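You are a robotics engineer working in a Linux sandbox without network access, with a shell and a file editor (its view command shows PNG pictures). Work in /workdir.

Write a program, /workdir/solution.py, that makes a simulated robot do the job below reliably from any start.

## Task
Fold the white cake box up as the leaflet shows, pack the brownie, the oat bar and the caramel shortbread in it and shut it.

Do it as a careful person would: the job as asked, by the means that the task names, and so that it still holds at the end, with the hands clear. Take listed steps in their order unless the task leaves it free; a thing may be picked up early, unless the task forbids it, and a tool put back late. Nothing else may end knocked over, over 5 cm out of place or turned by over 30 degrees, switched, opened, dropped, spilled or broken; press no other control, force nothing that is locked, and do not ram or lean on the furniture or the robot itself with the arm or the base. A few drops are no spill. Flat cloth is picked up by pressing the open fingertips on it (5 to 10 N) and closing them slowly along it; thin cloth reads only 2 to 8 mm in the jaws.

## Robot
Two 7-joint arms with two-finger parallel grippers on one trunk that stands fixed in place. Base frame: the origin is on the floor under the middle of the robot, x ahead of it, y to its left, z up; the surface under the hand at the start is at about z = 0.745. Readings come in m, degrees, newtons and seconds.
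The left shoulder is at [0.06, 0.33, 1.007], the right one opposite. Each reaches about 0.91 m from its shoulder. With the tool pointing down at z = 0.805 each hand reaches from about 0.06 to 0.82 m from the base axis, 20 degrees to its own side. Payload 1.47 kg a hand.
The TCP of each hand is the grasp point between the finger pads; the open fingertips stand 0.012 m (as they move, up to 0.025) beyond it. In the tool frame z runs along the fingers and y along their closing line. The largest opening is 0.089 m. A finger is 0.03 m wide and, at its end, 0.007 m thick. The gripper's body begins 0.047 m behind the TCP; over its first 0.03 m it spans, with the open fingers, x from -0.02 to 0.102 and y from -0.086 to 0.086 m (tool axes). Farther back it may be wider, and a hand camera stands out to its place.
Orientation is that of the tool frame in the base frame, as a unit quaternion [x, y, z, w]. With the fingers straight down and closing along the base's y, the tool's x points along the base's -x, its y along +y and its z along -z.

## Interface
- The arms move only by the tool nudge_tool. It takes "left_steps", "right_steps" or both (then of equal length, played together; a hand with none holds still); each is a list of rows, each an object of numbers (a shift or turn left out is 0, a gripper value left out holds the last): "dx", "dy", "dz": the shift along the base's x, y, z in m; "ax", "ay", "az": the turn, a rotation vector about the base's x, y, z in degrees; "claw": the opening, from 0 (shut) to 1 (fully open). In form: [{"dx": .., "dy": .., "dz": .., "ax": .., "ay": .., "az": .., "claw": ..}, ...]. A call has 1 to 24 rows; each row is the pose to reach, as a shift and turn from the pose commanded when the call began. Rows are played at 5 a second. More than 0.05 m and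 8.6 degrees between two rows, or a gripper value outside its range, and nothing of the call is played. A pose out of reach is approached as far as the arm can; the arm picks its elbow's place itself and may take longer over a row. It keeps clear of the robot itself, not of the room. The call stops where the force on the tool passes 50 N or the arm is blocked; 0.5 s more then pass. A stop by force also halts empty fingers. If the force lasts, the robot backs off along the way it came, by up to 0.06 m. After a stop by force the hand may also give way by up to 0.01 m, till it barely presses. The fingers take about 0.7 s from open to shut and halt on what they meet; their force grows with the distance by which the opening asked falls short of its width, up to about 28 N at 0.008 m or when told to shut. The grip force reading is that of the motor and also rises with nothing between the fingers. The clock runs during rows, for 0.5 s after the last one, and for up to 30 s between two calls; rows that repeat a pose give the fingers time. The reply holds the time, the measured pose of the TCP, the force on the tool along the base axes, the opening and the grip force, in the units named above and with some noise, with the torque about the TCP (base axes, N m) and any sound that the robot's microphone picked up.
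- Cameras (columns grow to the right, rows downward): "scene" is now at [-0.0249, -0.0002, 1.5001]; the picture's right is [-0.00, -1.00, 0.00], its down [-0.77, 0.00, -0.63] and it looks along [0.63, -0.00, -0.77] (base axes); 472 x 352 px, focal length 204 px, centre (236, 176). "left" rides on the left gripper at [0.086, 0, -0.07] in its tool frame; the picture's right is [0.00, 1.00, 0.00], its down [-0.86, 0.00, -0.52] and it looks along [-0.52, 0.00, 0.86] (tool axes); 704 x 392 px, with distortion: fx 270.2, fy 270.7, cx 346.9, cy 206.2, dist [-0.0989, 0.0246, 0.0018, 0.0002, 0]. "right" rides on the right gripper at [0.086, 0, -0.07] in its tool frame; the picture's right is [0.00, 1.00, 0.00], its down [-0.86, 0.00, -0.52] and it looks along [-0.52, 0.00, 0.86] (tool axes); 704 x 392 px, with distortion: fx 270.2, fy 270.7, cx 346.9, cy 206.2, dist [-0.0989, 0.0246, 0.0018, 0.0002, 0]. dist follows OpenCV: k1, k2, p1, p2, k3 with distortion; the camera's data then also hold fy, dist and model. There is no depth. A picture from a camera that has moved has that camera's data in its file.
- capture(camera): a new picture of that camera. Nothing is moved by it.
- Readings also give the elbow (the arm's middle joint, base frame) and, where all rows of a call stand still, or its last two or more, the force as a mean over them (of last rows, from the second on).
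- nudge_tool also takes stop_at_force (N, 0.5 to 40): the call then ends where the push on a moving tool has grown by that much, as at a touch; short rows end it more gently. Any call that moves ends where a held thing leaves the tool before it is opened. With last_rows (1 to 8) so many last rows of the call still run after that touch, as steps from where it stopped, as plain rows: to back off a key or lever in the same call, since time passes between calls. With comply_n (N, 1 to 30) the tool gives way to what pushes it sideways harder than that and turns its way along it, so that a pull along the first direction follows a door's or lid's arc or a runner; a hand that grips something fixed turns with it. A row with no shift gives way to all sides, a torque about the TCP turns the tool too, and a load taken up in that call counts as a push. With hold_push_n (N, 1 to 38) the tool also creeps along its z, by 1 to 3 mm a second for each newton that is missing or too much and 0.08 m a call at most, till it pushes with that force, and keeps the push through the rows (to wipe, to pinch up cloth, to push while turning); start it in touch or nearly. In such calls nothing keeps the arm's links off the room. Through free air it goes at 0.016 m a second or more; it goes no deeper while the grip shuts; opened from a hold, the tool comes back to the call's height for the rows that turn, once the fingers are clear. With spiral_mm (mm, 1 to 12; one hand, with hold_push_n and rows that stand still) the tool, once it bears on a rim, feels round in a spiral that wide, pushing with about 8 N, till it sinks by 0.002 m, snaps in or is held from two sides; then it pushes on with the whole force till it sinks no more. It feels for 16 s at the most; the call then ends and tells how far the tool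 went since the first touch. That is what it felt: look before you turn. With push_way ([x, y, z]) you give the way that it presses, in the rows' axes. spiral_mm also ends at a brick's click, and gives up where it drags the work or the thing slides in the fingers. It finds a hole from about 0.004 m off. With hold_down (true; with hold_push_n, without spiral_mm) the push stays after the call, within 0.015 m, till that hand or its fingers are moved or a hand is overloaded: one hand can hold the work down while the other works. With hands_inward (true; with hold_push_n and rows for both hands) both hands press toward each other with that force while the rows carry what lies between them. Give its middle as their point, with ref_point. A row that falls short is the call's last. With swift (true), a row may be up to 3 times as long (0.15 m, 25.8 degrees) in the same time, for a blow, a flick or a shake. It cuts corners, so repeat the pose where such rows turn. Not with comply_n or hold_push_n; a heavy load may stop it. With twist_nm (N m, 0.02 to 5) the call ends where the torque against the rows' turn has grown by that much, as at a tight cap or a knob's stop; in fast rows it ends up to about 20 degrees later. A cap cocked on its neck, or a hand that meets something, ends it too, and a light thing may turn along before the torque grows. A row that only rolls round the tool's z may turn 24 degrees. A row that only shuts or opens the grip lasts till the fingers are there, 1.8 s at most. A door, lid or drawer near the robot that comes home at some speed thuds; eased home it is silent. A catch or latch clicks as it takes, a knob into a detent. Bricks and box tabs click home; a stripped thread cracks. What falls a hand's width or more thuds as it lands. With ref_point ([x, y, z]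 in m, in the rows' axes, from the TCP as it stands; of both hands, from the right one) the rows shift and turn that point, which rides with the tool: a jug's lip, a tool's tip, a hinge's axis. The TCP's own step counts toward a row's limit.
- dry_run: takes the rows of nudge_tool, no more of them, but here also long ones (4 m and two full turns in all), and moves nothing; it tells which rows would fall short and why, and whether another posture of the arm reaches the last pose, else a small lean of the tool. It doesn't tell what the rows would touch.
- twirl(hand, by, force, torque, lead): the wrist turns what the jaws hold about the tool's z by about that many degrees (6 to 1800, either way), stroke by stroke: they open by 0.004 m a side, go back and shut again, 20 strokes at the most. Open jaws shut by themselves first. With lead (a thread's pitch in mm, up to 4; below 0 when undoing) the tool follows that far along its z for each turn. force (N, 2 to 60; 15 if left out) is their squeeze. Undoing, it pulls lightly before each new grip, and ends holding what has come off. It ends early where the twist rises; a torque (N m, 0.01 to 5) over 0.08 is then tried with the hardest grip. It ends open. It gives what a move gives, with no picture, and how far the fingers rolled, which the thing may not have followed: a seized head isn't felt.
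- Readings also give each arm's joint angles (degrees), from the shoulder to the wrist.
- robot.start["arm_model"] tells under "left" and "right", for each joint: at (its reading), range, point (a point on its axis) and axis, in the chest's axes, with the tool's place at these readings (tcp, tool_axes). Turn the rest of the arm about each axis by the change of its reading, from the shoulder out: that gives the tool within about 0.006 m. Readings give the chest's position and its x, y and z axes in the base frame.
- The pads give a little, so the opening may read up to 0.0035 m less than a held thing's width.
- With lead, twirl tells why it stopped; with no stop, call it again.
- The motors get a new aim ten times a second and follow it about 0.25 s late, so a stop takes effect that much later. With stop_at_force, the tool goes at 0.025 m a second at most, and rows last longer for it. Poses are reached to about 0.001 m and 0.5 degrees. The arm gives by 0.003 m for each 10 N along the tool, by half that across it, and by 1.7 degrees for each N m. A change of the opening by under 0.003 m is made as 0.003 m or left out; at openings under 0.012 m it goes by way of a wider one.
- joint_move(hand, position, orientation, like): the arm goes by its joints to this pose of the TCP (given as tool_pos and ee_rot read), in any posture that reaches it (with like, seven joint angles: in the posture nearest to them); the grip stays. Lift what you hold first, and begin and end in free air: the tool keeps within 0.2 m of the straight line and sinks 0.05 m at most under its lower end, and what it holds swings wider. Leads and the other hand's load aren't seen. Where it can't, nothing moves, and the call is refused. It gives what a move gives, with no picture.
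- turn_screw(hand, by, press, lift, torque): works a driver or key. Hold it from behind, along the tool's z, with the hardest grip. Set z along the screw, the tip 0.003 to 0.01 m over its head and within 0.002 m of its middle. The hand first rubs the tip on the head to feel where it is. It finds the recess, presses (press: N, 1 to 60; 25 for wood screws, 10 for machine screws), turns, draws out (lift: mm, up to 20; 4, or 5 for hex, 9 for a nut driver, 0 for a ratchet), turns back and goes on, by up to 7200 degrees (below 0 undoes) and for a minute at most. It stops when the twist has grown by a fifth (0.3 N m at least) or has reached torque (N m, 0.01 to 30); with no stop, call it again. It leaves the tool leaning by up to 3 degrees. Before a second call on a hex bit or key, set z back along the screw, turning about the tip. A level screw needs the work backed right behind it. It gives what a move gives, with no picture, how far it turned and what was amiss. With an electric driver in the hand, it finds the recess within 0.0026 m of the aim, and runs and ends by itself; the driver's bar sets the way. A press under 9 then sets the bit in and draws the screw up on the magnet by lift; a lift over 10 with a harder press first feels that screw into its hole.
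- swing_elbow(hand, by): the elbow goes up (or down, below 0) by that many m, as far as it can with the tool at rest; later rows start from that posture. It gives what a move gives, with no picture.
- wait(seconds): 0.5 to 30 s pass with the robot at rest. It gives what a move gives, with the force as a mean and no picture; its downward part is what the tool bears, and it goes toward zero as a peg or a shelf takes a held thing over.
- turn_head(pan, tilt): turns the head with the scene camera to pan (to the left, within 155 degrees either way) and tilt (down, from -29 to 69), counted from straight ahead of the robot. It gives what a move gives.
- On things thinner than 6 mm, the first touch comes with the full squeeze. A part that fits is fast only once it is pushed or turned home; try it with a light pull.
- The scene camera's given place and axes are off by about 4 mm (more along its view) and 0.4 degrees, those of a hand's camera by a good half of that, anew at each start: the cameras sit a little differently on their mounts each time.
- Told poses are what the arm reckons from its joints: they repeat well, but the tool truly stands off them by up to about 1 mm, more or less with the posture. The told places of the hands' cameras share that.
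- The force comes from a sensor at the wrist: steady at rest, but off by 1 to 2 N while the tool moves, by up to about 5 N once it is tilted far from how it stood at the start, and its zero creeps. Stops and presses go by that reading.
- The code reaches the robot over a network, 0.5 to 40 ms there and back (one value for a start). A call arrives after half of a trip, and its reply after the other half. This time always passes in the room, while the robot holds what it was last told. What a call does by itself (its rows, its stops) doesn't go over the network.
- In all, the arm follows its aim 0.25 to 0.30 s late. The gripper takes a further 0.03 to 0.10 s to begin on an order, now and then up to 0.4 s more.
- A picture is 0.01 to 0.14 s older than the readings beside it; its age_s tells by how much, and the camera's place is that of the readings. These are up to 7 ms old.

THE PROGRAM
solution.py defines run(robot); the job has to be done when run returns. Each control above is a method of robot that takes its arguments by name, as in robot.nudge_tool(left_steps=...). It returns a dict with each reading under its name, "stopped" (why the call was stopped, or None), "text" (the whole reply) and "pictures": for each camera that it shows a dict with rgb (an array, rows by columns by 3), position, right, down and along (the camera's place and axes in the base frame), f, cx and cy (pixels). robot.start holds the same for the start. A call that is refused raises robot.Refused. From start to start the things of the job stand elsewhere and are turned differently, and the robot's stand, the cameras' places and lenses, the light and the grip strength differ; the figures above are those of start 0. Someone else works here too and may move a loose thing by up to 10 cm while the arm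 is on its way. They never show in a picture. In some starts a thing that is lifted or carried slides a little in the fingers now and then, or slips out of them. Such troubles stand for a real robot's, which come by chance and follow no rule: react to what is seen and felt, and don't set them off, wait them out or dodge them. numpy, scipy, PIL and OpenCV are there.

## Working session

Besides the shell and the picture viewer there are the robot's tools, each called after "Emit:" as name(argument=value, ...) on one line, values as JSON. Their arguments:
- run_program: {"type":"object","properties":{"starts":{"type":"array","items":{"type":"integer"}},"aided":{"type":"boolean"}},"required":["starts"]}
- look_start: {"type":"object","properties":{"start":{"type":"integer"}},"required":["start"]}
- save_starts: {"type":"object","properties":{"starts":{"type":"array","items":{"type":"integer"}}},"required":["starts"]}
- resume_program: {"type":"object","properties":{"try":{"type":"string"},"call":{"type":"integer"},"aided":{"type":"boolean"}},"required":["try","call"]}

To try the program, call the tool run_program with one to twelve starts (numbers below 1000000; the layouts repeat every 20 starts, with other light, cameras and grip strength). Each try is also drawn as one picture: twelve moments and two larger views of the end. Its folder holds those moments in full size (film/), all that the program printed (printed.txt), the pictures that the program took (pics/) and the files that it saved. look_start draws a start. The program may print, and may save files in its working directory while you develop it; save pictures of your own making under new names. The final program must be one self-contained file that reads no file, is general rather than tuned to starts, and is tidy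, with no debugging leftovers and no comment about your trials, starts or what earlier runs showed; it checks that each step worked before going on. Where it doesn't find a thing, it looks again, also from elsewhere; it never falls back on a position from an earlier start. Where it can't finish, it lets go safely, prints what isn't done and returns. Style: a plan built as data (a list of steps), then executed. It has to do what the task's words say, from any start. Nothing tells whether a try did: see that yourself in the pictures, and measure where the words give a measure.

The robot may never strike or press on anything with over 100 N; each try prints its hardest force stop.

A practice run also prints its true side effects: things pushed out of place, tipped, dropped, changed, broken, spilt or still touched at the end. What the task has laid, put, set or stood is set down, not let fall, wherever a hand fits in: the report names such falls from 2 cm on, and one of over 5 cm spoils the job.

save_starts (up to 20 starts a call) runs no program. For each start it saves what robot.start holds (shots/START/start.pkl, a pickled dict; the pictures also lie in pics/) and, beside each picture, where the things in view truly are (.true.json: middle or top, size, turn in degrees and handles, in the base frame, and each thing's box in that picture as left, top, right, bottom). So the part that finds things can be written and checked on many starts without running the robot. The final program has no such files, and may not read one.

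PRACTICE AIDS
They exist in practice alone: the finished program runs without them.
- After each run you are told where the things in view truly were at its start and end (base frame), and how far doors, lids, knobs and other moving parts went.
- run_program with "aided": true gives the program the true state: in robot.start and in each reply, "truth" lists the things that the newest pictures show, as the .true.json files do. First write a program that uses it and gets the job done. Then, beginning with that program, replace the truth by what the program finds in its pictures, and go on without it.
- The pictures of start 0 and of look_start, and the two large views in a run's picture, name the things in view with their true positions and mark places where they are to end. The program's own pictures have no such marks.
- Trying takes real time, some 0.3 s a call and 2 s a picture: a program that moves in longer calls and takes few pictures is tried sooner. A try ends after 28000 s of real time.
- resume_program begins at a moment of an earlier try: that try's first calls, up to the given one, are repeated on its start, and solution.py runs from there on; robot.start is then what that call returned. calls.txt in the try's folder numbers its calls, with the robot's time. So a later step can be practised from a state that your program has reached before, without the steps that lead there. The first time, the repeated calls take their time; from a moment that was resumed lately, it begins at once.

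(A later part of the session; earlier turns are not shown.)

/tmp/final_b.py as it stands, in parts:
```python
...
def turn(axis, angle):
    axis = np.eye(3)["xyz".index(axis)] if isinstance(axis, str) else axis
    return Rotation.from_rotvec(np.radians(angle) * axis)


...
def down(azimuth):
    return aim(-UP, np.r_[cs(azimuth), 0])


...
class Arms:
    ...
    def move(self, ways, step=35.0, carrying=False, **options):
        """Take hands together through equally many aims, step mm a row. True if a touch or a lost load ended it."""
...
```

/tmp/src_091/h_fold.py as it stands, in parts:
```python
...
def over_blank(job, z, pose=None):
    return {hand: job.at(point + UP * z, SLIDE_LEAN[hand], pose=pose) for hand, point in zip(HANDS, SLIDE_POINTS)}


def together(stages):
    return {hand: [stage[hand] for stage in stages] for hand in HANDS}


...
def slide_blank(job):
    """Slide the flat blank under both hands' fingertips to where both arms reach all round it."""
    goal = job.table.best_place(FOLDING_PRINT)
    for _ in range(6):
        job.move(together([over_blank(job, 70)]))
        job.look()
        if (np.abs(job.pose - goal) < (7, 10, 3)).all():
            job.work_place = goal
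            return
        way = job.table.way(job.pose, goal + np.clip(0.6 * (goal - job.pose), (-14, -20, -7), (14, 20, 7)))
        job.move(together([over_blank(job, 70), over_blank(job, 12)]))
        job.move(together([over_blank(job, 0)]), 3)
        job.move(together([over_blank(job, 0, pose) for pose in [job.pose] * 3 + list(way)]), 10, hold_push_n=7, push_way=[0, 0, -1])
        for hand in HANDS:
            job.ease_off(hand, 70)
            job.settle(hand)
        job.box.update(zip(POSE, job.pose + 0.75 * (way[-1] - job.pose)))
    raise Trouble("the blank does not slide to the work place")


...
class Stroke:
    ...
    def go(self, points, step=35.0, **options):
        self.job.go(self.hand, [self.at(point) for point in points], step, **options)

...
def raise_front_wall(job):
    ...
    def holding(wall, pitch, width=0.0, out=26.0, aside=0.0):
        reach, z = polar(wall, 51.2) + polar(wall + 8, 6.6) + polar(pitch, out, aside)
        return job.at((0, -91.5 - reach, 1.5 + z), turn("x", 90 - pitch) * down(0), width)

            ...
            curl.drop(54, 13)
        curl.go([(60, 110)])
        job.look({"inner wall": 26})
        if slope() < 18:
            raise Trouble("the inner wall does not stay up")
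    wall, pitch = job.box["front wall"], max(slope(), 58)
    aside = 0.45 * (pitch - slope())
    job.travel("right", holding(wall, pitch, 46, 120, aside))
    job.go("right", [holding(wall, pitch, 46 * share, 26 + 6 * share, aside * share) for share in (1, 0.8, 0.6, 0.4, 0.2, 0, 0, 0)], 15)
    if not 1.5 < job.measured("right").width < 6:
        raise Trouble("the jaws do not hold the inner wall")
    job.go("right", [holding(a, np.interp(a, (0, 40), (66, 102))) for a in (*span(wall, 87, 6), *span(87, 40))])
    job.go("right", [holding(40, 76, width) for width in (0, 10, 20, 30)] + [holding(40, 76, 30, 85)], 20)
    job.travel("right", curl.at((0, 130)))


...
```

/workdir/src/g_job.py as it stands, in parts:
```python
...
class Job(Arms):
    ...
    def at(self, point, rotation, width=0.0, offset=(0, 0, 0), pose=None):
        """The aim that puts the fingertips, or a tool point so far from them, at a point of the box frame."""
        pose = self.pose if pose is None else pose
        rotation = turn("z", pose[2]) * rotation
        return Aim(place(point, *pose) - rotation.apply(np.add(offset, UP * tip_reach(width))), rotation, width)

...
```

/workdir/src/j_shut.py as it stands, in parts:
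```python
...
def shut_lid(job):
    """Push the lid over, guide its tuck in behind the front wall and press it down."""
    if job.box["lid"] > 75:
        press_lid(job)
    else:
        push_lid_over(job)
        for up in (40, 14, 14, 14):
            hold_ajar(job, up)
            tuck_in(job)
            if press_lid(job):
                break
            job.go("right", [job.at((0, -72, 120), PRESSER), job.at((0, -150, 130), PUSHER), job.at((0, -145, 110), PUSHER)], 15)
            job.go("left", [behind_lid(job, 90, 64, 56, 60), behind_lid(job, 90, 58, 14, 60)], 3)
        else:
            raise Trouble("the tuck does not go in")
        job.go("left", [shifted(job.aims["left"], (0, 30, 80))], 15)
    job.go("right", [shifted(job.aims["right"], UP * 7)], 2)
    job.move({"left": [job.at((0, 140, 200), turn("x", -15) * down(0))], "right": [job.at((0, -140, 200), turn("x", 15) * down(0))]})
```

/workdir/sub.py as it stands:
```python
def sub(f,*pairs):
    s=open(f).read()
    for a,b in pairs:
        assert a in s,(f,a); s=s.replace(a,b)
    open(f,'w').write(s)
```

```bash
cd /workdir && printf '\n\n' >> src/g_job.py && sed -n '884p;1072p;1474p' solution.py && python3 - <<'E'
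from sub import sub
sub('src/h_fold.py',('''        job.move(together([over_blank(job, 0, pose) for pose in [job.pose] * 3 + list(way)]), 10, hold_push_n=7, push_way=[0, 0, -1])
''','''        sliding = together([over_blank(job, 0, pose) for pose in [job.pose] * 3 + list(way)])
        job.move(sliding, 10, hold_push_n=7, push_way=[0, 0, -1])
'''),('''    job.go("right", [holding(wall, pitch, 46 * share, 26 + 6 * share, aside * share) for share in (1, 0.8, 0.6, 0.4, 0.2, 0, 0, 0)], 15)
''','''    job.go("right", [holding(wall, pitch, 46 * share, 26 + 6 * share, aside * share)
                     for share in (1, 0.8, 0.6, 0.4, 0.2, 0, 0, 0)], 15)
'''))
sub('src/j_shut.py',('''    job.move({"left": [job.at((0, 140, 200), turn("x", -15) * down(0))], "right": [job.at((0, -140, 200), turn("x", 15) * down(0))]})
''','''    job.move({"left": [job.at((0, 140, 200), turn("x", -15) * down(0))],
              "right": [job.at((0, -140, 200), turn("x", 15) * down(0))]})
'''))
E
python3 mk.py final && cp solution.py /tmp/final_c.py && sed -n '824,834p' solution.py && timeout 500 python3 mock.py 480 150 2>&1 | tail -4; cmp solution.py /tmp/final_c.py && echo same; diff /tmp/final_b.py solution.py | grep -c '^[<>]'
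```

```text
        job.move(together([over_blank(job, 0, pose) for pose in [job.pose] * 3 + list(way)]), 10, hold_push_n=7, push_way=[0, 0, -1])
    job.go("right", [holding(wall, pitch, 46 * share, 26 + 6 * share, aside * share) for share in (1, 0.8, 0.6, 0.4, 0.2, 0, 0, 0)], 15)
    job.move({"left": [job.at((0, 140, 200), turn("x", -15) * down(0))], "right": [job.at((0, -140, 200), turn("x", 15) * down(0))]})
1570 lines
                self.go(hand, [shifted(self.aims[hand], UP * (8 - self.tip(hand)[2]))], 5, stop_at_force=5)
            if width > 2:
                self.grip(hand, *np.minimum(width + np.array([6, 12, 20]), OPEN))
            back = shifted(self.aims[hand], -90 * self.aims[hand].rotation.apply(UP))
            self.go(hand, [back, shifted(back, UP * 30)], 10)
        self.settle(hand)


# ---------------------------------------------------------------- bringing the box to the work place

SIDE = {-1: "near", 1: "far"}
    set caramel shortbread [ 742. -217.  753.  -72.]
    set caramel shortbread [510. 188. 748.  90.]
pack the caramel shortbread              t=1350 low=  73 stretch= 622 gap= 198
shut the lid                             t=1436 low=  29 stretch= 602 gap=  37
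same
27
```

Emit:
run_program(starts=[512,533,554,575,596,617,638,659,666,690,704,720])

```text
start 512: the program ran to its end; ended at 801 s after 496 calls; force stops 0; side effects: none; picture: runs/092_start512/film.png
truly, at the start (base frame, m): white cake box middle [0.493, 0.122, 0.746], turned 7.0 degrees; brownie middle [0.394, -0.374, 0.765], turned -8.0 degrees; white cake box inside top [0.493, 0.124, 0.748], turned 7.0 degrees; oat bar middle [0.412, -0.286, 0.764], turned -15.0 degrees; caramel shortbread middle [0.43, -0.198, 0.764], turned -10.0 degrees; serving slate middle [0.412, -0.286, 0.749], turned -12.0 degrees; white cake box left front ear middle [0.397, -0.009, 0.746], turned to -0.0 degrees (shut 90.0, open 0.0); white cake box left side middle [0.382, 0.108, 0.746], turned to 0.0 degrees (shut 90.0, open 0.0); white cake box front wall middle [0.508, 0.006, 0.746], turned to -0.0 degrees (shut 90.0, open 0.0); white cake box wall top middle [0.512, -0.023, 0.746], turned to -0.0 degrees (shut 90.0, open 0.0); white cake box inner wall middle [0.515, -0.051, 0.746], turned to 0.0 degrees (shut 90.0, open 0.0); white cake box left back ear middle [0.368, 0.224, 0.746], turned to 0.0 degrees (shut 90.0, open 0.0); white cake box back wall middle [0.479, 0.238, 0.746], turned to -0.0 degrees (shut 90.0, open 0.0); white cake box right front ear middle [0.619, 0.019, 0.746], turned to -0.0 degrees (shut 90.0, open 0.0); white cake box right side middle [0.605, 0.136, 0.746], turned to 0.0 degrees (shut 90.0, open 0.0); white cake box right back ear middle [0.59, 0.252, 0.746], turned to 0.0 degrees (shut 90.0, open 0.0)
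truly, at the end (base frame, m): white cake box middle [0.449, 0.141, 0.746], turned 3.0 degrees; white cake box wall top middle [0.454, 0.053, 0.798], turned to 78.4 degrees (shut 90.0, open 0.0); white cake box lid flap middle [0.454, 0.06, 0.776], turned to 89.8 degrees (shut 90.0, open 0.0); white cake box back wall middle [0.444, 0.233, 0.772], turned to 89.9 degrees (shut 90.0, open 0.0); white cake box front wall middle [0.454, 0.05, 0.772], turned to 89.6 degrees (shut 90.0, open 0.0); white cake box inner wall middle [0.454, 0.057, 0.774], turned to 100.6 degrees (shut 90.0, open 0.0); white cake box right front ear middle [0.512, 0.056, 0.772], turned to 89.6 degrees (shut 90.0, open 0.0); white cake box right back ear middle [0.502, 0.233, 0.772], turned to 89.6 degrees (shut 90.0, open 0.0); white cake box lid middle [0.449, 0.146, 0.797], turned to 90.3 degrees (shut 90.0, open 0.0); white cake box right lid wing middle [0.53, 0.148, 0.777], turned to 91.3 degrees (shut 90.0, open 0.0); white cake box left lid wing middle [0.367, 0.138, 0.777], turned to 90.6 degrees (shut 90.0, open 0.0); white cake box right side middle [0.536, 0.146, 0.772], turned to 89.2 degrees (shut 90.0, open 0.0); white cake box left side middle [0.362, 0.136, 0.772], turned to 89.2 degrees (shut 90.0, open 0.0); cake box leaflet middle [0.736, 0.197, 0.878], turned -87.0 degrees; serving slate middle [0.412, -0.286, 0.749], turned -12.0 degrees
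truly, parts that move: white cake box left front ear turns from 90 (shut) to 0 (open) degrees: -0 at the start, -78.5 to 155.9 on the way, 89.7 at the end; white cake box left side turns from 90 (shut) to 0 (open) degrees: 0 at the start, 0 to 161.2 on the way, 89.2 at the end; white cake box front wall turns from 90 (shut) to 0 (open) degrees: -0 at the start, -0.1 to 90.5 on the way, 89.6 at the end; white cake box wall top turns from 90 (shut) to 0 (open) degrees: -0 at the start, -0 to 80.7 on the way, 78.4 at the end; white cake box inner wall turns from 90 (shut) to 0 (open) degrees: 0 at the start, 0 to 125.7 on the way, 100.6 at the end; white cake box left back ear turns from 90 (shut) to 0 (open) degrees: 0 at the start, -78.4 to 156.4 on the way, 89.6 at the end; white cake box back wall turns from 90 (shut) to 0 (open) degrees: -0 at the start, -0.8 to 90.5 on the way, 89.9 at the end; white cake box right front ear turns from 90 (shut) to 0 (open) degrees: -0 at the start, -77.5 to 90.7 on the way, 89.6 at the end
The cakes are packed and the box is shut.

start 533: the program ran to its end; ended at 776 s after 472 calls; force stops 0; side effects: none; picture: runs/092_start533/film.png
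truly, at the start (base frame, m): white cake box middle [0.467, 0.101, 0.746], turned 11.0 degrees; brownie middle [0.746, -0.171, 0.765], turned 98.0 degrees; white cake box inside top [0.466, 0.103, 0.748], turned 11.0 degrees; oat bar middle [0.657, -0.177, 0.764], turned 91.0 degrees; caramel shortbread middle [0.567, -0.184, 0.764], turned 96.0 degrees; white cake box back wall middle [0.445, 0.216, 0.746], turned to -0.0 degrees (shut 90.0, open 0.0); white cake box left side middle [0.356, 0.08, 0.746], turned to 0.0 degrees (shut 90.0, open 0.0); white cake box left back ear middle [0.335, 0.195, 0.746], turned to 0.0 degrees (shut 90.0, open 0.0); white cake box right side middle [0.577, 0.122, 0.746], turned to 0.0 degrees (shut 90.0, open 0.0); white cake box right back ear middle [0.555, 0.237, 0.746], turned to 0.0 degrees (shut 90.0, open 0.0); white cake box lid middle [0.424, 0.326, 0.746], turned to 0.0 degrees (shut 90.0, open 0.0); white cake box front wall middle [0.488, -0.014, 0.746], turned to -0.0 degrees (shut 90.0, open 0.0); serving slate middle [0.657, -0.177, 0.749], turned 94.0 degrees; white cake box left lid wing middle [0.323, 0.311, 0.746], turned to 0.0 degrees (shut 90.0, open 0.0); white cake box left front ear middle [0.378, -0.035, 0.746], turned to -0.0 degrees (shut 90.0, open 0.0); white cake box wall top middle [0.494, -0.043, 0.746], turned to -0.0 degrees (shut 90.0, open 0.0)
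truly, at the end (base frame, m): white cake box middle [0.494, 0.15, 0.746], turned -1.0 degrees; white cake box wall top middle [0.492, 0.062, 0.798], turned to 79.2 degrees (shut 90.0, open 0.0); white cake box lid flap middle [0.492, 0.069, 0.775], turned to 89.7 degrees (shut 90.0, open 0.0); white cake box front wall middle [0.492, 0.059, 0.772], turned to 89.5 degrees (shut 90.0, open 0.0); white cake box inner wall middle [0.492, 0.066, 0.774], turned to 99.9 degrees (shut 90.0, open 0.0); white cake box back wall middle [0.496, 0.242, 0.772], turned to 89.8 degrees (shut 90.0, open 0.0); white cake box right front ear middle [0.549, 0.06, 0.772], turned to 89.6 degrees (shut 90.0, open 0.0); white cake box right back ear middle [0.555, 0.237, 0.772], turned to 89.6 degrees (shut 90.0, open 0.0); white cake box lid middle [0.494, 0.155, 0.797], turned to 90.5 degrees (shut 90.0, open 0.0); white cake box left lid wing middle [0.412, 0.154, 0.777], turned to 90.1 degrees (shut 90.0, open 0.0); white cake box right lid wing middle [0.576, 0.15, 0.777], turned to 91.4 degrees (shut 90.0, open 0.0); white cake box right side middle [0.581, 0.148, 0.772], turned to 89.2 degrees (shut 90.0, open 0.0); white cake box left side middle [0.407, 0.152, 0.772], turned to 89.2 degrees (shut 90.0, open 0.0); serving slate middle [0.657, -0.177, 0.749], turned 94.0 degrees; cake box leaflet middle [0.846, 0.223, 0.878], turned -98.0 degrees
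truly, parts that move: white cake box back wall turns from 90 (shut) to 0 (open) degrees: -0 at the start, -0.8 to 90.5 on the way, 89.8 at the end; white cake box left side turns from 90 (shut) to 0 (open) degrees: 0 at the start, 0 to 161.2 on the way, 89.2 at the end; white cake box left back ear turns from 90 (shut) to 0 (open) degrees: 0 at the start, -78.2 to 156.6 on the way, 89.6 at the end; white cake box right side turns from 90 (shut) to 0 (open) degrees: 0 at the start, 0 to 160.9 on the way, 89.2 at the end; white cake box right back ear turns from 90 (shut) to 0 (open) degrees: 0 at the start, -77.4 to 90 on the way, 89.6 at the end; white cake box lid turns from 90 (shut) to 0 (open) degrees: 0 at the start, -0.3 to 90.5 on the way, 90.5 at the end; white cake box front wall turns from 90 (shut) to 0 (open) degrees: -0 at the start, -0.1 to 90.5 on the way, 89.5 at the end; white cake box left lid wing turns from 90 (shut) to 0 (open) degrees: 0 at the start, -0.3 to 172 on the way, 90.1 at the end
pack the caramel shortbread: the caramel shortbread has slipped out of the fingers
The cakes are packed and the box is shut.

start 554: the program ran to its end; ended at 732 s after 463 calls; force stops 0; side effects: none; picture: runs/092_start554/film.png
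truly, at the start (base frame, m): white cake box middle [0.442, 0.145, 0.746], turned 1.0 degrees; brownie middle [0.635, -0.179, 0.765], turned -31.0 degrees; white cake box inside top [0.442, 0.147, 0.748], turned 1.0 degrees; oat bar middle [0.687, -0.105, 0.764], turned -38.0 degrees; caramel shortbread middle [0.738, -0.031, 0.764], turned -33.0 degrees; white cake box inner wall middle [0.447, -0.029, 0.746], turned to 0.0 degrees (shut 90.0, open 0.0); white cake box wall top middle [0.446, -0.001, 0.746], turned to -0.0 degrees (shut 90.0, open 0.0); white cake box back wall middle [0.439, 0.262, 0.746], turned to -0.0 degrees (shut 90.0, open 0.0); white cake box left side middle [0.33, 0.142, 0.746], turned to -0.0 degrees (shut 90.0, open 0.0); white cake box left back ear middle [0.327, 0.259, 0.746], turned to 0.0 degrees (shut 90.0, open 0.0); white cake box front wall middle [0.445, 0.028, 0.746], turned to -0.0 degrees (shut 90.0, open 0.0); white cake box right side middle [0.554, 0.148, 0.746], turned to 0.0 degrees (shut 90.0, open 0.0); white cake box right back ear middle [0.551, 0.265, 0.746], turned to 0.0 degrees (shut 90.0, open 0.0); white cake box left front ear middle [0.333, 0.025, 0.746], turned to -0.0 degrees (shut 90.0, open 0.0); white cake box right front ear middle [0.557, 0.031, 0.746], turned to -0.0 degrees (shut 90.0, open 0.0); white cake box lid middle [0.436, 0.374, 0.746], turned to 0.0 degrees (shut 90.0, open 0.0)
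truly, at the end (base frame, m): white cake box middle [0.479, 0.149, 0.746], turned 3.0 degrees; white cake box wall top middle [0.483, 0.061, 0.798], turned to 80.2 degrees (shut 90.0, open 0.0); white cake box lid flap middle [0.483, 0.068, 0.776], turned to 89.9 degrees (shut 90.0, open 0.0); white cake box front wall middle [0.484, 0.058, 0.772], turned to 89.5 degrees (shut 90.0, open 0.0); white cake box back wall middle [0.474, 0.241, 0.772], turned to 90.0 degrees (shut 90.0, open 0.0); white cake box inner wall middle [0.483, 0.065, 0.774], turned to 98.9 degrees (shut 90.0, open 0.0); white cake box right front ear middle [0.541, 0.064, 0.772], turned to 89.6 degrees (shut 90.0, open 0.0); white cake box right back ear middle [0.533, 0.241, 0.772], turned to 89.6 degrees (shut 90.0, open 0.0); white cake box lid middle [0.479, 0.154, 0.797], turned to 90.3 degrees (shut 90.0, open 0.0); white cake box left lid wing middle [0.397, 0.147, 0.777], turned to 90.1 degrees (shut 90.0, open 0.0); white cake box right lid wing middle [0.561, 0.155, 0.777], turned to 90.1 degrees (shut 90.0, open 0.0); white cake box left side middle [0.392, 0.145, 0.772], turned to 89.2 degrees (shut 90.0, open 0.0); white cake box right side middle [0.566, 0.154, 0.772], turned to 89.2 degrees (shut 90.0, open 0.0); serving slate middle [0.687, -0.105, 0.749], turned -35.0 degrees; cake box leaflet middle [0.804, 0.383, 0.878], turned -92.0 degrees
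truly, parts that move: white cake box inner wall turns from 90 (shut) to 0 (open) degrees: 0 at the start, 0 to 125.8 on the way, 98.9 at the end; white cake box wall top turns from 90 (shut) to 0 (open) degrees: -0 at the start, -0 to 82.3 on the way, 80.2 at the end; white cake box back wall turns from 90 (shut) to 0 (open) degrees: -0 at the start, -0.8 to 90.5 on the way, 90 at the end; white cake box left side turns from 90 (shut) to 0 (open) degrees: -0 at the start, -0 to 161.5 on the way, 89.2 at the end; white cake box left back ear turns from 90 (shut) to 0 (open) degrees: 0 at the start, -78.9 to 156.9 on the way, 89.6 at the end; white cake box front wall turns from 90 (shut) to 0 (open) degrees: -0 at the start, -0.1 to 90.6 on the way, 89.5 at the end; white cake box right side turns from 90 (shut) to 0 (open) degrees: 0 at the start, 0 to 160.6 on the way, 89.2 at the end; white cake box right back ear turns from 90 (shut) to 0 (open) degrees: 0 at the start, -76.4 to 90.1 on the way, 89.6 at the end
The cakes are packed and the box is shut.

start 575: the program ran to its end; ended at 748 s after 452 calls; force stops 0; side effects: none; picture: runs/092_start575/film.png
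truly, at the start (base frame, m): white cake box middle [0.495, 0.09, 0.746], turned -15.0 degrees; brownie middle [0.773, -0.32, 0.765], turned 43.0 degrees; white cake box inside top [0.496, 0.092, 0.748], turned -15.0 degrees; oat bar middle [0.716, -0.251, 0.764], turned 36.0 degrees; caramel shortbread middle [0.659, -0.181, 0.764], turned 41.0 degrees; white cake box right side middle [0.603, 0.06, 0.746], turned to 0.0 degrees (shut 90.0, open 0.0); white cake box right back ear middle [0.634, 0.173, 0.746], turned to 0.0 degrees (shut 90.0, open 0.0); white cake box back wall middle [0.526, 0.203, 0.746], turned to -0.0 degrees (shut 90.0, open 0.0); white cake box right front ear middle [0.572, -0.053, 0.746], turned to -0.0 degrees (shut 90.0, open 0.0); cake box leaflet middle [0.831, 0.207, 0.878], turned -88.0 degrees; white cake box inner wall middle [0.449, -0.078, 0.746], turned to 0.0 degrees (shut 90.0, open 0.0); white cake box front wall middle [0.464, -0.023, 0.746], turned to -0.0 degrees (shut 90.0, open 0.0); white cake box wall top middle [0.456, -0.051, 0.746], turned to -0.0 degrees (shut 90.0, open 0.0); serving slate middle [0.716, -0.251, 0.749], turned 39.0 degrees; white cake box right lid wing middle [0.655, 0.287, 0.746], turned to 0.0 degrees (shut 90.0, open 0.0); white cake box left side middle [0.387, 0.12, 0.746], turned to 0.0 degrees (shut 90.0, open 0.0)
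truly, at the end (base frame, m): white cake box middle [0.494, 0.148, 0.746], turned 0.0 degrees; white cake box wall top middle [0.493, 0.06, 0.798], turned to 78.6 degrees (shut 90.0, open 0.0); white cake box lid flap middle [0.493, 0.067, 0.776], turned to 90.1 degrees (shut 90.0, open 0.0); white cake box back wall middle [0.494, 0.24, 0.772], turned to 90.0 degrees (shut 90.0, open 0.0); white cake box front wall middle [0.493, 0.056, 0.772], turned to 89.6 degrees (shut 90.0, open 0.0); white cake box inner wall middle [0.493, 0.063, 0.774], turned to 100.4 degrees (shut 90.0, open 0.0); white cake box right front ear middle [0.551, 0.06, 0.772], turned to 89.6 degrees (shut 90.0, open 0.0); white cake box right back ear middle [0.552, 0.236, 0.772], turned to 89.6 degrees (shut 90.0, open 0.0); white cake box lid middle [0.494, 0.153, 0.797], turned to 90.1 degrees (shut 90.0, open 0.0); white cake box left lid wing middle [0.412, 0.15, 0.777], turned to 90.6 degrees (shut 90.0, open 0.0); white cake box right lid wing middle [0.575, 0.15, 0.777], turned to 91.3 degrees (shut 90.0, open 0.0); white cake box right side middle [0.58, 0.148, 0.772], turned to 89.2 degrees (shut 90.0, open 0.0); white cake box left side middle [0.407, 0.148, 0.772], turned to 89.2 degrees (shut 90.0, open 0.0); cake box leaflet middle [0.831, 0.207, 0.878], turned -88.0 degrees; serving slate middle [0.716, -0.251, 0.749], turned 39.0 degrees
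truly, parts that move: white cake box right side turns from 90 (shut) to 0 (open) degrees: 0 at the start, 0 to 160.7 on the way, 89.2 at the end; white cake box right back ear turns from 90 (shut) to 0 (open) degrees: 0 at the start, -76.8 to 90 on the way, 89.6 at the end; white cake box back wall turns from 90 (shut) to 0 (open) degrees: -0 at the start, -0.6 to 90.5 on the way, 90 at the end; white cake box right front ear turns from 90 (shut) to 0 (open) degrees: -0 at the start, -76.9 to 90.8 on the way, 89.6 at the end; white cake box inner wall turns from 90 (shut) to 0 (open) degrees: 0 at the start, 0 to 125.6 on the way, 100.4 at the end; white cake box front wall turns from 90 (shut) to 0 (open) degrees: -0 at the start, -0.1 to 90.6 on the way, 89.6 at the end; white cake box wall top turns from 90 (shut) to 0 (open) degrees: -0 at the start, -0 to 80.6 on the way, 78.6 at the end; white cake box right lid wing turns from 90 (shut) to 0 (open) degrees: 0 at the start, 0 to 172 on the way, 91.3 at the end
The cakes are packed and the box is shut.

start 596: the program ran to its end; ended at 762 s after 450 calls; force stops 0; side effects: none; picture: runs/092_start596/film.png
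truly, at the start (base frame, m): white cake box middle [0.509, 0.02, 0.746], turned 9.0 degrees; brownie middle [0.789, -0.193, 0.765], turned 158.0 degrees; white cake box inside top [0.509, 0.022, 0.748], turned 9.0 degrees; oat bar middle [0.749, -0.273, 0.764], turned 151.0 degrees; caramel shortbread middle [0.709, -0.354, 0.764], turned 156.0 degrees; white cake box back wall middle [0.49, 0.136, 0.746], turned to -0.0 degrees (shut 90.0, open 0.0); white cake box left back ear middle [0.379, 0.117, 0.746], turned to 0.0 degrees (shut 90.0, open 0.0); white cake box left side middle [0.398, 0.002, 0.746], turned to -0.0 degrees (shut 90.0, open 0.0); white cake box right back ear middle [0.6, 0.154, 0.746], turned to 0.0 degrees (shut 90.0, open 0.0); white cake box right side middle [0.62, 0.039, 0.746], turned to 0.0 degrees (shut 90.0, open 0.0); white cake box lid middle [0.471, 0.247, 0.746], turned to 0.0 degrees (shut 90.0, open 0.0); white cake box left lid wing middle [0.37, 0.233, 0.746], turned to 0.0 degrees (shut 90.0, open 0.0); white cake box inner wall middle [0.537, -0.152, 0.746], turned to -0.0 degrees (shut 90.0, open 0.0); white cake box front wall middle [0.528, -0.095, 0.746], turned to -0.0 degrees (shut 90.0, open 0.0); white cake box left front ear middle [0.418, -0.114, 0.746], turned to -0.0 degrees (shut 90.0, open 0.0); white cake box wall top middle [0.533, -0.124, 0.746], turned to -0.0 degrees (shut 90.0, open 0.0)
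truly, at the end (base frame, m): white cake box middle [0.484, 0.138, 0.746], turned -3.0 degrees; white cake box wall top middle [0.479, 0.049, 0.798], turned to 78.4 degrees (shut 90.0, open 0.0); white cake box back wall middle [0.489, 0.229, 0.772], turned to 89.7 degrees (shut 90.0, open 0.0); white cake box lid flap middle [0.479, 0.057, 0.777], turned to 89.9 degrees (shut 90.0, open 0.0); white cake box front wall middle [0.478, 0.046, 0.772], turned to 89.6 degrees (shut 90.0, open 0.0); white cake box inner wall middle [0.479, 0.053, 0.774], turned to 100.7 degrees (shut 90.0, open 0.0); white cake box right back ear middle [0.547, 0.223, 0.772], turned to 89.6 degrees (shut 90.0, open 0.0); white cake box right front ear middle [0.536, 0.046, 0.772], turned to 89.6 degrees (shut 90.0, open 0.0); white cake box lid middle [0.484, 0.143, 0.798], turned to 90.3 degrees (shut 90.0, open 0.0); white cake box left lid wing middle [0.402, 0.144, 0.778], turned to 91.0 degrees (shut 90.0, open 0.0); white cake box right lid wing middle [0.565, 0.135, 0.778], turned to 90.7 degrees (shut 90.0, open 0.0); white cake box left side middle [0.397, 0.143, 0.772], turned to 89.2 degrees (shut 90.0, open 0.0); white cake box right side middle [0.57, 0.133, 0.772], turned to 89.2 degrees (shut 90.0, open 0.0); cake box leaflet middle [0.866, 0.181, 0.878], turned -98.0 degrees; serving slate middle [0.749, -0.273, 0.749], turned 154.0 degrees
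truly, parts that move: white cake box back wall turns from 90 (shut) to 0 (open) degrees: -0 at the start, -0.8 to 90.5 on the way, 89.7 at the end; white cake box left back ear turns from 90 (shut) to 0 (open) degrees: 0 at the start, -77.9 to 155.9 on the way, 89.6 at the end; white cake box left side turns from 90 (shut) to 0 (open) degrees: -0 at the start, -1 to 161.1 on the way, 89.2 at the end; white cake box right back ear turns from 90 (shut) to 0 (open) degrees: 0 at the start, -77.1 to 90.1 on the way, 89.6 at the end; white cake box right side turns from 90 (shut) to 0 (open) degrees: 0 at the start, 0 to 160.8 on the way, 89.2 at the end; white cake box lid turns from 90 (shut) to 0 (open) degrees: 0 at the start, -0.3 to 90.3 on the way, 90.3 at the end; white cake box left lid wing turns from 90 (shut) to 0 (open) degrees: 0 at the start, -0.3 to 172 on the way, 91 at the end; white cake box inner wall turns from 90 (shut) to 0 (open) degrees: -0 at the start, -0 to 126.5 on the way, 100.7 at the end
The cakes are packed and the box is shut.

start 617: the program ran to its end; ended at 772 s after 497 calls; force stops 0; side effects: none; picture: runs/092_start617/film.png
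truly, at the start (base frame, m): white cake box middle [0.475, 0.293, 0.746], turned -2.0 degrees; brownie middle [0.709, -0.081, 0.765], turned 134.0 degrees; white cake box inside top [0.475, 0.295, 0.748], turned -2.0 degrees; oat bar middle [0.64, -0.139, 0.764], turned 127.0 degrees; caramel shortbread middle [0.571, -0.197, 0.764], turned 132.0 degrees; white cake box front wall middle [0.471, 0.176, 0.746], turned to -0.0 degrees (shut 90.0, open 0.0); white cake box left side middle [0.363, 0.297, 0.746], turned to 0.0 degrees (shut 90.0, open 0.0); white cake box wall top middle [0.47, 0.147, 0.746], turned to -0.0 degrees (shut 90.0, open 0.0); white cake box right side middle [0.587, 0.29, 0.746], turned to 0.0 degrees (shut 90.0, open 0.0); white cake box left front ear middle [0.359, 0.18, 0.746], turned to -0.0 degrees (shut 90.0, open 0.0); white cake box back wall middle [0.478, 0.411, 0.746], turned to -0.0 degrees (shut 90.0, open 0.0); white cake box inner wall middle [0.469, 0.119, 0.746], turned to 0.0 degrees (shut 90.0, open 0.0); white cake box right front ear middle [0.583, 0.172, 0.746], turned to -0.0 degrees (shut 90.0, open 0.0); white cake box left back ear middle [0.366, 0.414, 0.746], turned to 0.0 degrees (shut 90.0, open 0.0); white cake box right back ear middle [0.59, 0.407, 0.746], turned to 0.0 degrees (shut 90.0, open 0.0); cake box leaflet middle [0.778, 0.294, 0.878], turned -97.0 degrees
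truly, at the end (base frame, m): white cake box middle [0.474, 0.146, 0.746], turned 3.0 degrees; white cake box wall top middle [0.478, 0.058, 0.798], turned to 79.6 degrees (shut 90.0, open 0.0); white cake box lid flap middle [0.478, 0.065, 0.776], turned to 90.1 degrees (shut 90.0, open 0.0); white cake box front wall middle [0.478, 0.055, 0.772], turned to 89.5 degrees (shut 90.0, open 0.0); white cake box back wall middle [0.469, 0.238, 0.772], turned to 90.0 degrees (shut 90.0, open 0.0); white cake box inner wall middle [0.478, 0.062, 0.774], turned to 99.5 degrees (shut 90.0, open 0.0); white cake box right front ear middle [0.536, 0.061, 0.772], turned to 89.6 degrees (shut 90.0, open 0.0); white cake box right back ear middle [0.528, 0.238, 0.772], turned to 89.6 degrees (shut 90.0, open 0.0); white cake box lid middle [0.473, 0.151, 0.797], turned to 90.1 degrees (shut 90.0, open 0.0); white cake box right lid wing middle [0.554, 0.152, 0.777], turned to 93.1 degrees (shut 90.0, open 0.0); white cake box left lid wing middle [0.392, 0.144, 0.777], turned to 92.0 degrees (shut 90.0, open 0.0); white cake box right side middle [0.56, 0.151, 0.772], turned to 89.2 degrees (shut 90.0, open 0.0); white cake box left side middle [0.387, 0.142, 0.772], turned to 89.2 degrees (shut 90.0, open 0.0); serving slate middle [0.64, -0.139, 0.749], turned 130.0 degrees; cake box leaflet middle [0.778, 0.294, 0.878], turned -97.0 degrees
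truly, parts that move: white cake box front wall turns from 90 (shut) to 0 (open) degrees: -0 at the start, -0.1 to 90.6 on the way, 89.5 at the end; white cake box left side turns from 90 (shut) to 0 (open) degrees: 0 at the start, 0 to 161.4 on the way, 89.2 at the end; white cake box wall top turns from 90 (shut) to 0 (open) degrees: -0 at the start, -0.2 to 81.8 on the way, 79.6 at the end; white cake box right side turns from 90 (shut) to 0 (open) degrees: 0 at the start, 0 to 160.6 on the way, 89.2 at the end; white cake box left front ear turns from 90 (shut) to 0 (open) degrees: -0 at the start, -78.8 to 157.3 on the way, 89.6 at the end; white cake box back wall turns from 90 (shut) to 0 (open) degrees: -0 at the start, -0.6 to 90.5 on the way, 90 at the end; white cake box inner wall turns from 90 (shut) to 0 (open) degrees: 0 at the start, 0 to 126 on the way, 99.5 at the end; white cake box right front ear turns from 90 (shut) to 0 (open) degrees: -0 at the start, -76.5 to 90.6 on the way, 89.6 at the end
The cakes are packed and the box is shut.

start 638: the program ran to its end; ended at 756 s after 458 calls; force stops 0; side effects: none; picture: runs/092_start638/film.png
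truly, at the start (base frame, m): white cake box middle [0.53, 0.135, 0.746], turned 11.0 degrees; brownie middle [0.585, -0.178, 0.765], turned -158.0 degrees; white cake box inside top [0.529, 0.137, 0.748], turned 11.0 degrees; oat bar middle [0.613, -0.264, 0.764], turned -165.0 degrees; caramel shortbread middle [0.641, -0.349, 0.764], turned -160.0 degrees; white cake box left side middle [0.419, 0.114, 0.746], turned to 0.0 degrees (shut 90.0, open 0.0); white cake box left back ear middle [0.398, 0.229, 0.746], turned to 0.0 degrees (shut 90.0, open 0.0); white cake box left front ear middle [0.441, -0.001, 0.746], turned to -0.0 degrees (shut 90.0, open 0.0); serving slate middle [0.613, -0.264, 0.749], turned -162.0 degrees; white cake box front wall middle [0.551, 0.02, 0.746], turned to -0.0 degrees (shut 90.0, open 0.0); white cake box back wall middle [0.508, 0.25, 0.746], turned to -0.0 degrees (shut 90.0, open 0.0); white cake box wall top middle [0.557, -0.008, 0.746], turned to -0.0 degrees (shut 90.0, open 0.0); white cake box inner wall middle [0.562, -0.036, 0.746], turned to 0.0 degrees (shut 90.0, open 0.0); white cake box right side middle [0.64, 0.156, 0.746], turned to 0.0 degrees (shut 90.0, open 0.0); white cake box right back ear middle [0.618, 0.271, 0.746], turned to 0.0 degrees (shut 90.0, open 0.0); white cake box right front ear middle [0.661, 0.04, 0.746], turned to -0.0 degrees (shut 90.0, open 0.0)
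truly, at the end (base frame, m): white cake box middle [0.482, 0.137, 0.746], turned 1.0 degrees; white cake box wall top middle [0.483, 0.048, 0.798], turned to 80.6 degrees (shut 90.0, open 0.0); white cake box lid flap middle [0.483, 0.056, 0.776], turned to 89.9 degrees (shut 90.0, open 0.0); white cake box front wall middle [0.483, 0.045, 0.772], turned to 89.5 degrees (shut 90.0, open 0.0); white cake box back wall middle [0.481, 0.229, 0.772], turned to 90.0 degrees (shut 90.0, open 0.0); white cake box inner wall middle [0.483, 0.052, 0.773], turned to 98.5 degrees (shut 90.0, open 0.0); white cake box right front ear middle [0.54, 0.049, 0.772], turned to 89.6 degrees (shut 90.0, open 0.0); white cake box right back ear middle [0.539, 0.226, 0.772], turned to 89.6 degrees (shut 90.0, open 0.0); white cake box lid middle [0.482, 0.142, 0.797], turned to 90.3 degrees (shut 90.0, open 0.0); white cake box right lid wing middle [0.563, 0.139, 0.777], turned to 92.0 degrees (shut 90.0, open 0.0); white cake box left lid wing middle [0.4, 0.138, 0.777], turned to 91.1 degrees (shut 90.0, open 0.0); white cake box right side middle [0.569, 0.138, 0.772], turned to 89.2 degrees (shut 90.0, open 0.0); white cake box left side middle [0.395, 0.136, 0.772], turned to 89.2 degrees (shut 90.0, open 0.0); serving slate middle [0.613, -0.264, 0.749], turned -162.0 degrees; cake box leaflet middle [0.833, 0.1, 0.878], turned -91.0 degrees
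truly, parts that move: white cake box left side turns from 90 (shut) to 0 (open) degrees: 0 at the start, 0 to 161.1 on the way, 89.2 at the end; white cake box left back ear turns from 90 (shut) to 0 (open) degrees: 0 at the start, -78 to 156.5 on the way, 89.6 at the end; white cake box left front ear turns from 90 (shut) to 0 (open) degrees: -0 at the start, -78 to 157.4 on the way, 89.8 at the end; white cake box front wall turns from 90 (shut) to 0 (open) degrees: -0 at the start, -0.1 to 90.6 on the way, 89.5 at the end; white cake box back wall turns from 90 (shut) to 0 (open) degrees: -0 at the start, -0.8 to 90.5 on the way, 90 at the end; white cake box wall top turns from 90 (shut) to 0 (open) degrees: -0 at the start, -0 to 82.7 on the way, 80.6 at the end; white cake box inner wall turns from 90 (shut) to 0 (open) degrees: 0 at the start, 0 to 124.9 on the way, 98.5 at the end; white cake box right side turns from 90 (shut) to 0 (open) degrees: 0 at the start, 0 to 160.7 on the way, 89.2 at the end
The cakes are packed and the box is shut.

start 659: the program ran to its end; ended at 806 s after 512 calls; force stops 0; side effects: none; picture: runs/092_start659/film.png
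truly, at the start (base frame, m): white cake box middle [0.459, 0.223, 0.746], turned 4.0 degrees; brownie middle [0.45, -0.25, 0.765], turned 9.0 degrees; white cake box inside top [0.458, 0.225, 0.748], turned 4.0 degrees; oat bar middle [0.442, -0.16, 0.764], turned 2.0 degrees; caramel shortbread middle [0.435, -0.07, 0.764], turned 7.0 degrees; white cake box right side middle [0.57, 0.232, 0.746], turned to 0.0 degrees (shut 90.0, open 0.0); white cake box back wall middle [0.45, 0.34, 0.746], turned to -0.0 degrees (shut 90.0, open 0.0); serving slate middle [0.442, -0.16, 0.749], turned 5.0 degrees; white cake box front wall middle [0.467, 0.106, 0.746], turned to -0.0 degrees (shut 90.0, open 0.0); white cake box left side middle [0.347, 0.215, 0.746], turned to 0.0 degrees (shut 90.0, open 0.0); white cake box right back ear middle [0.561, 0.348, 0.746], turned to 0.0 degrees (shut 90.0, open 0.0); white cake box wall top middle [0.47, 0.078, 0.746], turned to -0.0 degrees (shut 90.0, open 0.0); white cake box right front ear middle [0.579, 0.115, 0.746], turned to -0.0 degrees (shut 90.0, open 0.0); white cake box left back ear middle [0.338, 0.331, 0.746], turned to 0.0 degrees (shut 90.0, open 0.0); white cake box left front ear middle [0.356, 0.098, 0.746], turned to -0.0 degrees (shut 90.0, open 0.0); white cake box inner wall middle [0.472, 0.049, 0.746], turned to 0.0 degrees (shut 90.0, open 0.0)
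truly, at the end (base frame, m): white cake box middle [0.454, 0.158, 0.746], turned 1.0 degrees; white cake box wall top middle [0.456, 0.07, 0.798], turned to 78.0 degrees (shut 90.0, open 0.0); white cake box lid flap middle [0.456, 0.077, 0.776], turned to 90.2 degrees (shut 90.0, open 0.0); white cake box front wall middle [0.456, 0.066, 0.772], turned to 89.6 degrees (shut 90.0, open 0.0); white cake box back wall middle [0.452, 0.25, 0.772], turned to 90.0 degrees (shut 90.0, open 0.0); white cake box inner wall middle [0.456, 0.073, 0.774], turned to 101.1 degrees (shut 90.0, open 0.0); white cake box right front ear middle [0.513, 0.071, 0.772], turned to 89.6 degrees (shut 90.0, open 0.0); white cake box right back ear middle [0.511, 0.248, 0.772], turned to 89.6 degrees (shut 90.0, open 0.0); white cake box lid middle [0.454, 0.163, 0.798], turned to 90.0 degrees (shut 90.0, open 0.0); white cake box left lid wing middle [0.372, 0.158, 0.778], turned to 90.7 degrees (shut 90.0, open 0.0); white cake box right lid wing middle [0.535, 0.161, 0.778], turned to 91.7 degrees (shut 90.0, open 0.0); white cake box left side middle [0.367, 0.156, 0.772], turned to 89.2 degrees (shut 90.0, open 0.0); white cake box right side middle [0.541, 0.16, 0.772], turned to 89.2 degrees (shut 90.0, open 0.0); serving slate middle [0.442, -0.16, 0.749], turned 5.0 degrees; cake box leaflet middle [0.758, 0.328, 0.878], turned -81.0 degrees
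truly, parts that move: white cake box right side turns from 90 (shut) to 0 (open) degrees: 0 at the start, 0 to 160.7 on the way, 89.2 at the end; white cake box back wall turns from 90 (shut) to 0 (open) degrees: -0 at the start, -0.7 to 90.5 on the way, 90 at the end; white cake box front wall turns from 90 (shut) to 0 (open) degrees: -0 at the start, -0 to 90.6 on the way, 89.6 at the end; white cake box left side turns from 90 (shut) to 0 (open) degrees: 0 at the start, 0 to 160.9 on the way, 89.2 at the end; white cake box right back ear turns from 90 (shut) to 0 (open) degrees: 0 at the start, -76.4 to 90.1 on the way, 89.6 at the end; white cake box wall top turns from 90 (shut) to 0 (open) degrees: -0 at the start, -0 to 80.2 on the way, 78 at the end; white cake box right front ear turns from 90 (shut) to 0 (open) degrees: -0 at the start, -76.4 to 90.7 on the way, 89.6 at the end; white cake box left back ear turns from 90 (shut) to 0 (open) degrees: 0 at the start, -77.1 to 156.7 on the way, 89.6 at the end
pack the oat bar: the fingers meet something beside the oat bar
The cakes are packed and the box is shut.

start 666: the program ran to its end; ended at 833 s after 520 calls; force stops 0; side effects: none; picture: runs/092_start666/film.png
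truly, at the start (base frame, m): white cake box middle [0.463, 0.082, 0.746], turned 8.0 degrees; brownie middle [0.655, -0.241, 0.765], turned -70.0 degrees; white cake box inside top [0.463, 0.084, 0.748], turned 8.0 degrees; oat bar middle [0.742, -0.217, 0.764], turned -77.0 degrees; caramel shortbread middle [0.828, -0.193, 0.764], turned -72.0 degrees; white cake box back wall middle [0.447, 0.198, 0.746], turned to -0.0 degrees (shut 90.0, open 0.0); white cake box left back ear middle [0.336, 0.182, 0.746], turned to 0.0 degrees (shut 90.0, open 0.0); white cake box left side middle [0.352, 0.067, 0.746], turned to 0.0 degrees (shut 90.0, open 0.0); white cake box right back ear middle [0.558, 0.213, 0.746], turned to 0.0 degrees (shut 90.0, open 0.0); white cake box right side middle [0.574, 0.098, 0.746], turned to 0.0 degrees (shut 90.0, open 0.0); white cake box lid middle [0.431, 0.309, 0.746], turned to 0.0 degrees (shut 90.0, open 0.0); white cake box front wall middle [0.479, -0.034, 0.746], turned to -0.0 degrees (shut 90.0, open 0.0); white cake box inner wall middle [0.487, -0.091, 0.746], turned to 0.0 degrees (shut 90.0, open 0.0); white cake box left lid wing middle [0.33, 0.298, 0.746], turned to 0.0 degrees (shut 90.0, open 0.0); white cake box left front ear middle [0.368, -0.05, 0.746], turned to -0.0 degrees (shut 90.0, open 0.0); white cake box wall top middle [0.483, -0.063, 0.746], turned to -0.0 degrees (shut 90.0, open 0.0)
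truly, at the end (base frame, m): white cake box middle [0.472, 0.161, 0.746], turned -1.0 degrees; white cake box wall top middle [0.471, 0.073, 0.798], turned to 79.7 degrees (shut 90.0, open 0.0); white cake box front wall middle [0.471, 0.069, 0.772], turned to 89.5 degrees (shut 90.0, open 0.0); white cake box inner wall middle [0.471, 0.076, 0.774], turned to 99.3 degrees (shut 90.0, open 0.0); white cake box lid flap middle [0.471, 0.081, 0.774], turned to 86.7 degrees (shut 90.0, open 0.0); white cake box back wall middle [0.473, 0.254, 0.772], turned to 87.6 degrees (shut 90.0, open 0.0); white cake box right front ear middle [0.529, 0.072, 0.772], turned to 89.6 degrees (shut 90.0, open 0.0); white cake box right back ear middle [0.531, 0.249, 0.772], turned to 89.6 degrees (shut 90.0, open 0.0); white cake box lid middle [0.472, 0.168, 0.796], turned to 93.1 degrees (shut 90.0, open 0.0); white cake box right lid wing middle [0.552, 0.164, 0.776], turned to 94.6 degrees (shut 90.0, open 0.0); white cake box left lid wing middle [0.39, 0.166, 0.776], turned to 90.2 degrees (shut 90.0, open 0.0); white cake box right side middle [0.559, 0.16, 0.772], turned to 89.4 degrees (shut 90.0, open 0.0); white cake box left side middle [0.385, 0.162, 0.772], turned to 89.4 degrees (shut 90.0, open 0.0); cake box leaflet middle [0.763, 0.206, 0.878], turned -88.0 degrees; serving slate middle [0.742, -0.217, 0.749], turned -74.0 degrees
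truly, parts that move: white cake box back wall turns from 90 (shut) to 0 (open) degrees: -0 at the start, -0.5 to 90.5 on the way, 87.6 at the end; white cake box left back ear turns from 90 (shut) to 0 (open) degrees: 0 at the start, -78.9 to 156.6 on the way, 89.7 at the end; white cake box left side turns from 90 (shut) to 0 (open) degrees: 0 at the start, 0 to 161.6 on the way, 89.4 at the end; white cake box right back ear turns from 90 (shut) to 0 (open) degrees: 0 at the start, -77.2 to 90.1 on the way, 89.6 at the end; white cake box right side turns from 90 (shut) to 0 (open) degrees: 0 at the start, 0 to 160.8 on the way, 89.4 at the end; white cake box lid turns from 90 (shut) to 0 (open) degrees: 0 at the start, -0.4 to 93.1 on the way, 93.1 at the end; white cake box front wall turns from 90 (shut) to 0 (open) degrees: -0 at the start, -0 to 90.5 on the way, 89.5 at the end; white cake box inner wall turns from 90 (shut) to 0 (open) degrees: 0 at the start, 0 to 126.1 on the way, 99.3 at the end
fold the far wing: the far wing stands at 84 degrees
The cakes are packed and the box is shut.

start 690: the program ran to its end; ended at 67 s after 63 calls; force stops 1, the hardest at 50 N; side effects: none; picture: runs/092_start690/film.png
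truly, at the start (base frame, m): white cake box middle [0.496, -0.081, 0.746], turned 4.0 degrees; brownie middle [0.831, -0.34, 0.765], turned 86.0 degrees; white cake box inside top [0.495, -0.079, 0.748], turned 4.0 degrees; oat bar middle [0.742, -0.327, 0.764], turned 79.0 degrees; caramel shortbread middle [0.653, -0.314, 0.764], turned 84.0 degrees; white cake box back wall middle [0.488, 0.036, 0.746], turned to -0.0 degrees (shut 90.0, open 0.0); white cake box lid middle [0.48, 0.148, 0.746], turned to 0.0 degrees (shut 90.0, open 0.0); white cake box right lid wing middle [0.581, 0.158, 0.746], turned to 0.0 degrees (shut 90.0, open 0.0); white cake box right back ear middle [0.599, 0.043, 0.746], turned to 0.0 degrees (shut 90.0, open 0.0); white cake box left lid wing middle [0.378, 0.144, 0.746], turned to 0.0 degrees (shut 90.0, open 0.0); white cake box left back ear middle [0.376, 0.028, 0.746], turned to 0.0 degrees (shut 90.0, open 0.0); white cake box lid flap middle [0.473, 0.255, 0.746], turned to 0.0 degrees (shut 90.0, open 0.0); white cake box inner wall middle [0.507, -0.255, 0.746], turned to 0.0 degrees (shut 90.0, open 0.0); white cake box right side middle [0.607, -0.073, 0.746], turned to 0.0 degrees (shut 90.0, open 0.0); white cake box wall top middle [0.506, -0.227, 0.746], turned to -0.0 degrees (shut 90.0, open 0.0); white cake box front wall middle [0.504, -0.198, 0.746], turned to -0.0 degrees (shut 90.0, open 0.0)
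truly, at the end (base frame, m): white cake box middle [0.498, 0.118, 0.746], turned 1.0 degrees; brownie middle [0.831, -0.34, 0.765], turned 86.0 degrees; white cake box inside top [0.498, 0.119, 0.748], turned 1.0 degrees; oat bar middle [0.742, -0.327, 0.764], turned 79.0 degrees; caramel shortbread middle [0.653, -0.314, 0.764], turned 84.0 degrees; white cake box lid flap middle [0.494, 0.454, 0.747], turned to 0.2 degrees (shut 90.0, open 0.0); white cake box lid middle [0.495, 0.347, 0.746], turned to -0.0 degrees (shut 90.0, open 0.0); white cake box left lid wing middle [0.393, 0.349, 0.747], turned to 0.5 degrees (shut 90.0, open 0.0); white cake box right lid wing middle [0.597, 0.351, 0.747], turned to 0.6 degrees (shut 90.0, open 0.0); white cake box back wall middle [0.496, 0.235, 0.746], turned to 0.0 degrees (shut 90.0, open 0.0); white cake box left back ear middle [0.384, 0.233, 0.747], turned to 0.0 degrees (shut 90.0, open 0.0); white cake box right back ear middle [0.608, 0.236, 0.747], turned to 0.0 degrees (shut 90.0, open 0.0); white cake box inner wall middle [0.5, -0.057, 0.747], turned to -0.0 degrees (shut 90.0, open 0.0); serving slate middle [0.742, -0.327, 0.749], turned 82.0 degrees; white cake box wall top middle [0.499, -0.029, 0.747], turned to 0.4 degrees (shut 90.0, open 0.0); white cake box left side middle [0.386, 0.116, 0.747], turned to 0.2 degrees (shut 90.0, open 0.0)
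truly, parts that move: white cake box back wall turns from 90 (shut) to 0 (open) degrees: -0 at the start, -0 to -0 on the way, 0 at the end; white cake box lid turns from 90 (shut) to 0 (open) degrees: 0 at the start, 0 to 0 on the way, -0 at the end; white cake box right lid wing turns from 90 (shut) to 0 (open) degrees: 0 at the start, 0 to 0.6 on the way, 0.6 at the end; white cake box right back ear turns from 90 (shut) to 0 (open) degrees: 0 at the start, 0 to 0 on the way, 0 at the end; white cake box left lid wing turns from 90 (shut) to 0 (open) degrees: 0 at the start, 0 to 0.5 on the way, 0.5 at the end; white cake box left back ear turns from 90 (shut) to 0 (open) degrees: 0 at the start, 0 to 0 on the way, 0 at the end; white cake box lid flap turns from 90 (shut) to 0 (open) degrees: 0 at the start, 0 to 0.2 on the way, 0.2 at the end; white cake box inner wall turns from 90 (shut) to 0 (open) degrees: 0 at the start, 0 to 0 on the way, -0 at the end
slide the blank to the work place: stopped in row 23 (left hand): the force on the tool passed its limit at 50 N (the readings are from after the stop); the commanded pose is now the measured one
slide the blank to the work place: the box is not seen as it should be
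slide the blank to the work place: the box is not seen as it should be
slide the blank to the work place: the box is not seen as it should be
slide the blank to the work place: the box is not seen as it should be
Not done: slide the blank to the work place; fold the far side up; fold the near side up; fold the near front ear in; fold the far front ear in; raise the front wall; roll the front wall over the ears; slide the box to the packing place; fold the near back ear in; fold the far back ear in; lift the lid; raise the back wall; fold the far wing; fold the near wing; fold the tuck; pack the brownie; pack the oat bar; pack the caramel shortbread; shut the lid

start 704: the program ran to its end; ended at 762 s after 464 calls; force stops 0; side effects: none; picture: runs/092_start704/film.png
truly, at the start (base frame, m): white cake box middle [0.561, 0.169, 0.746], turned 14.0 degrees; brownie middle [0.553, -0.327, 0.765], turned -3.0 degrees; white cake box inside top [0.56, 0.171, 0.748], turned 14.0 degrees; oat bar middle [0.565, -0.238, 0.764], turned -10.0 degrees; caramel shortbread middle [0.577, -0.149, 0.764], turned -5.0 degrees; serving slate middle [0.565, -0.238, 0.749], turned -7.0 degrees; white cake box left side middle [0.452, 0.142, 0.746], turned to 0.0 degrees (shut 90.0, open 0.0); white cake box left back ear middle [0.424, 0.255, 0.746], turned to 0.0 degrees (shut 90.0, open 0.0); white cake box left front ear middle [0.481, 0.028, 0.746], turned to -0.0 degrees (shut 90.0, open 0.0); white cake box back wall middle [0.533, 0.283, 0.746], turned to -0.0 degrees (shut 90.0, open 0.0); white cake box front wall middle [0.589, 0.055, 0.746], turned to -0.0 degrees (shut 90.0, open 0.0); white cake box wall top middle [0.596, 0.027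, 0.746], turned to -0.0 degrees (shut 90.0, open 0.0); white cake box inner wall middle [0.603, 0.0, 0.746], turned to 0.0 degrees (shut 90.0, open 0.0); white cake box left lid wing middle [0.406, 0.37, 0.746], turned to 0.0 degrees (shut 90.0, open 0.0); white cake box right side middle [0.67, 0.196, 0.746], turned to 0.0 degrees (shut 90.0, open 0.0); white cake box lid middle [0.505, 0.392, 0.746], turned to 0.0 degrees (shut 90.0, open 0.0)
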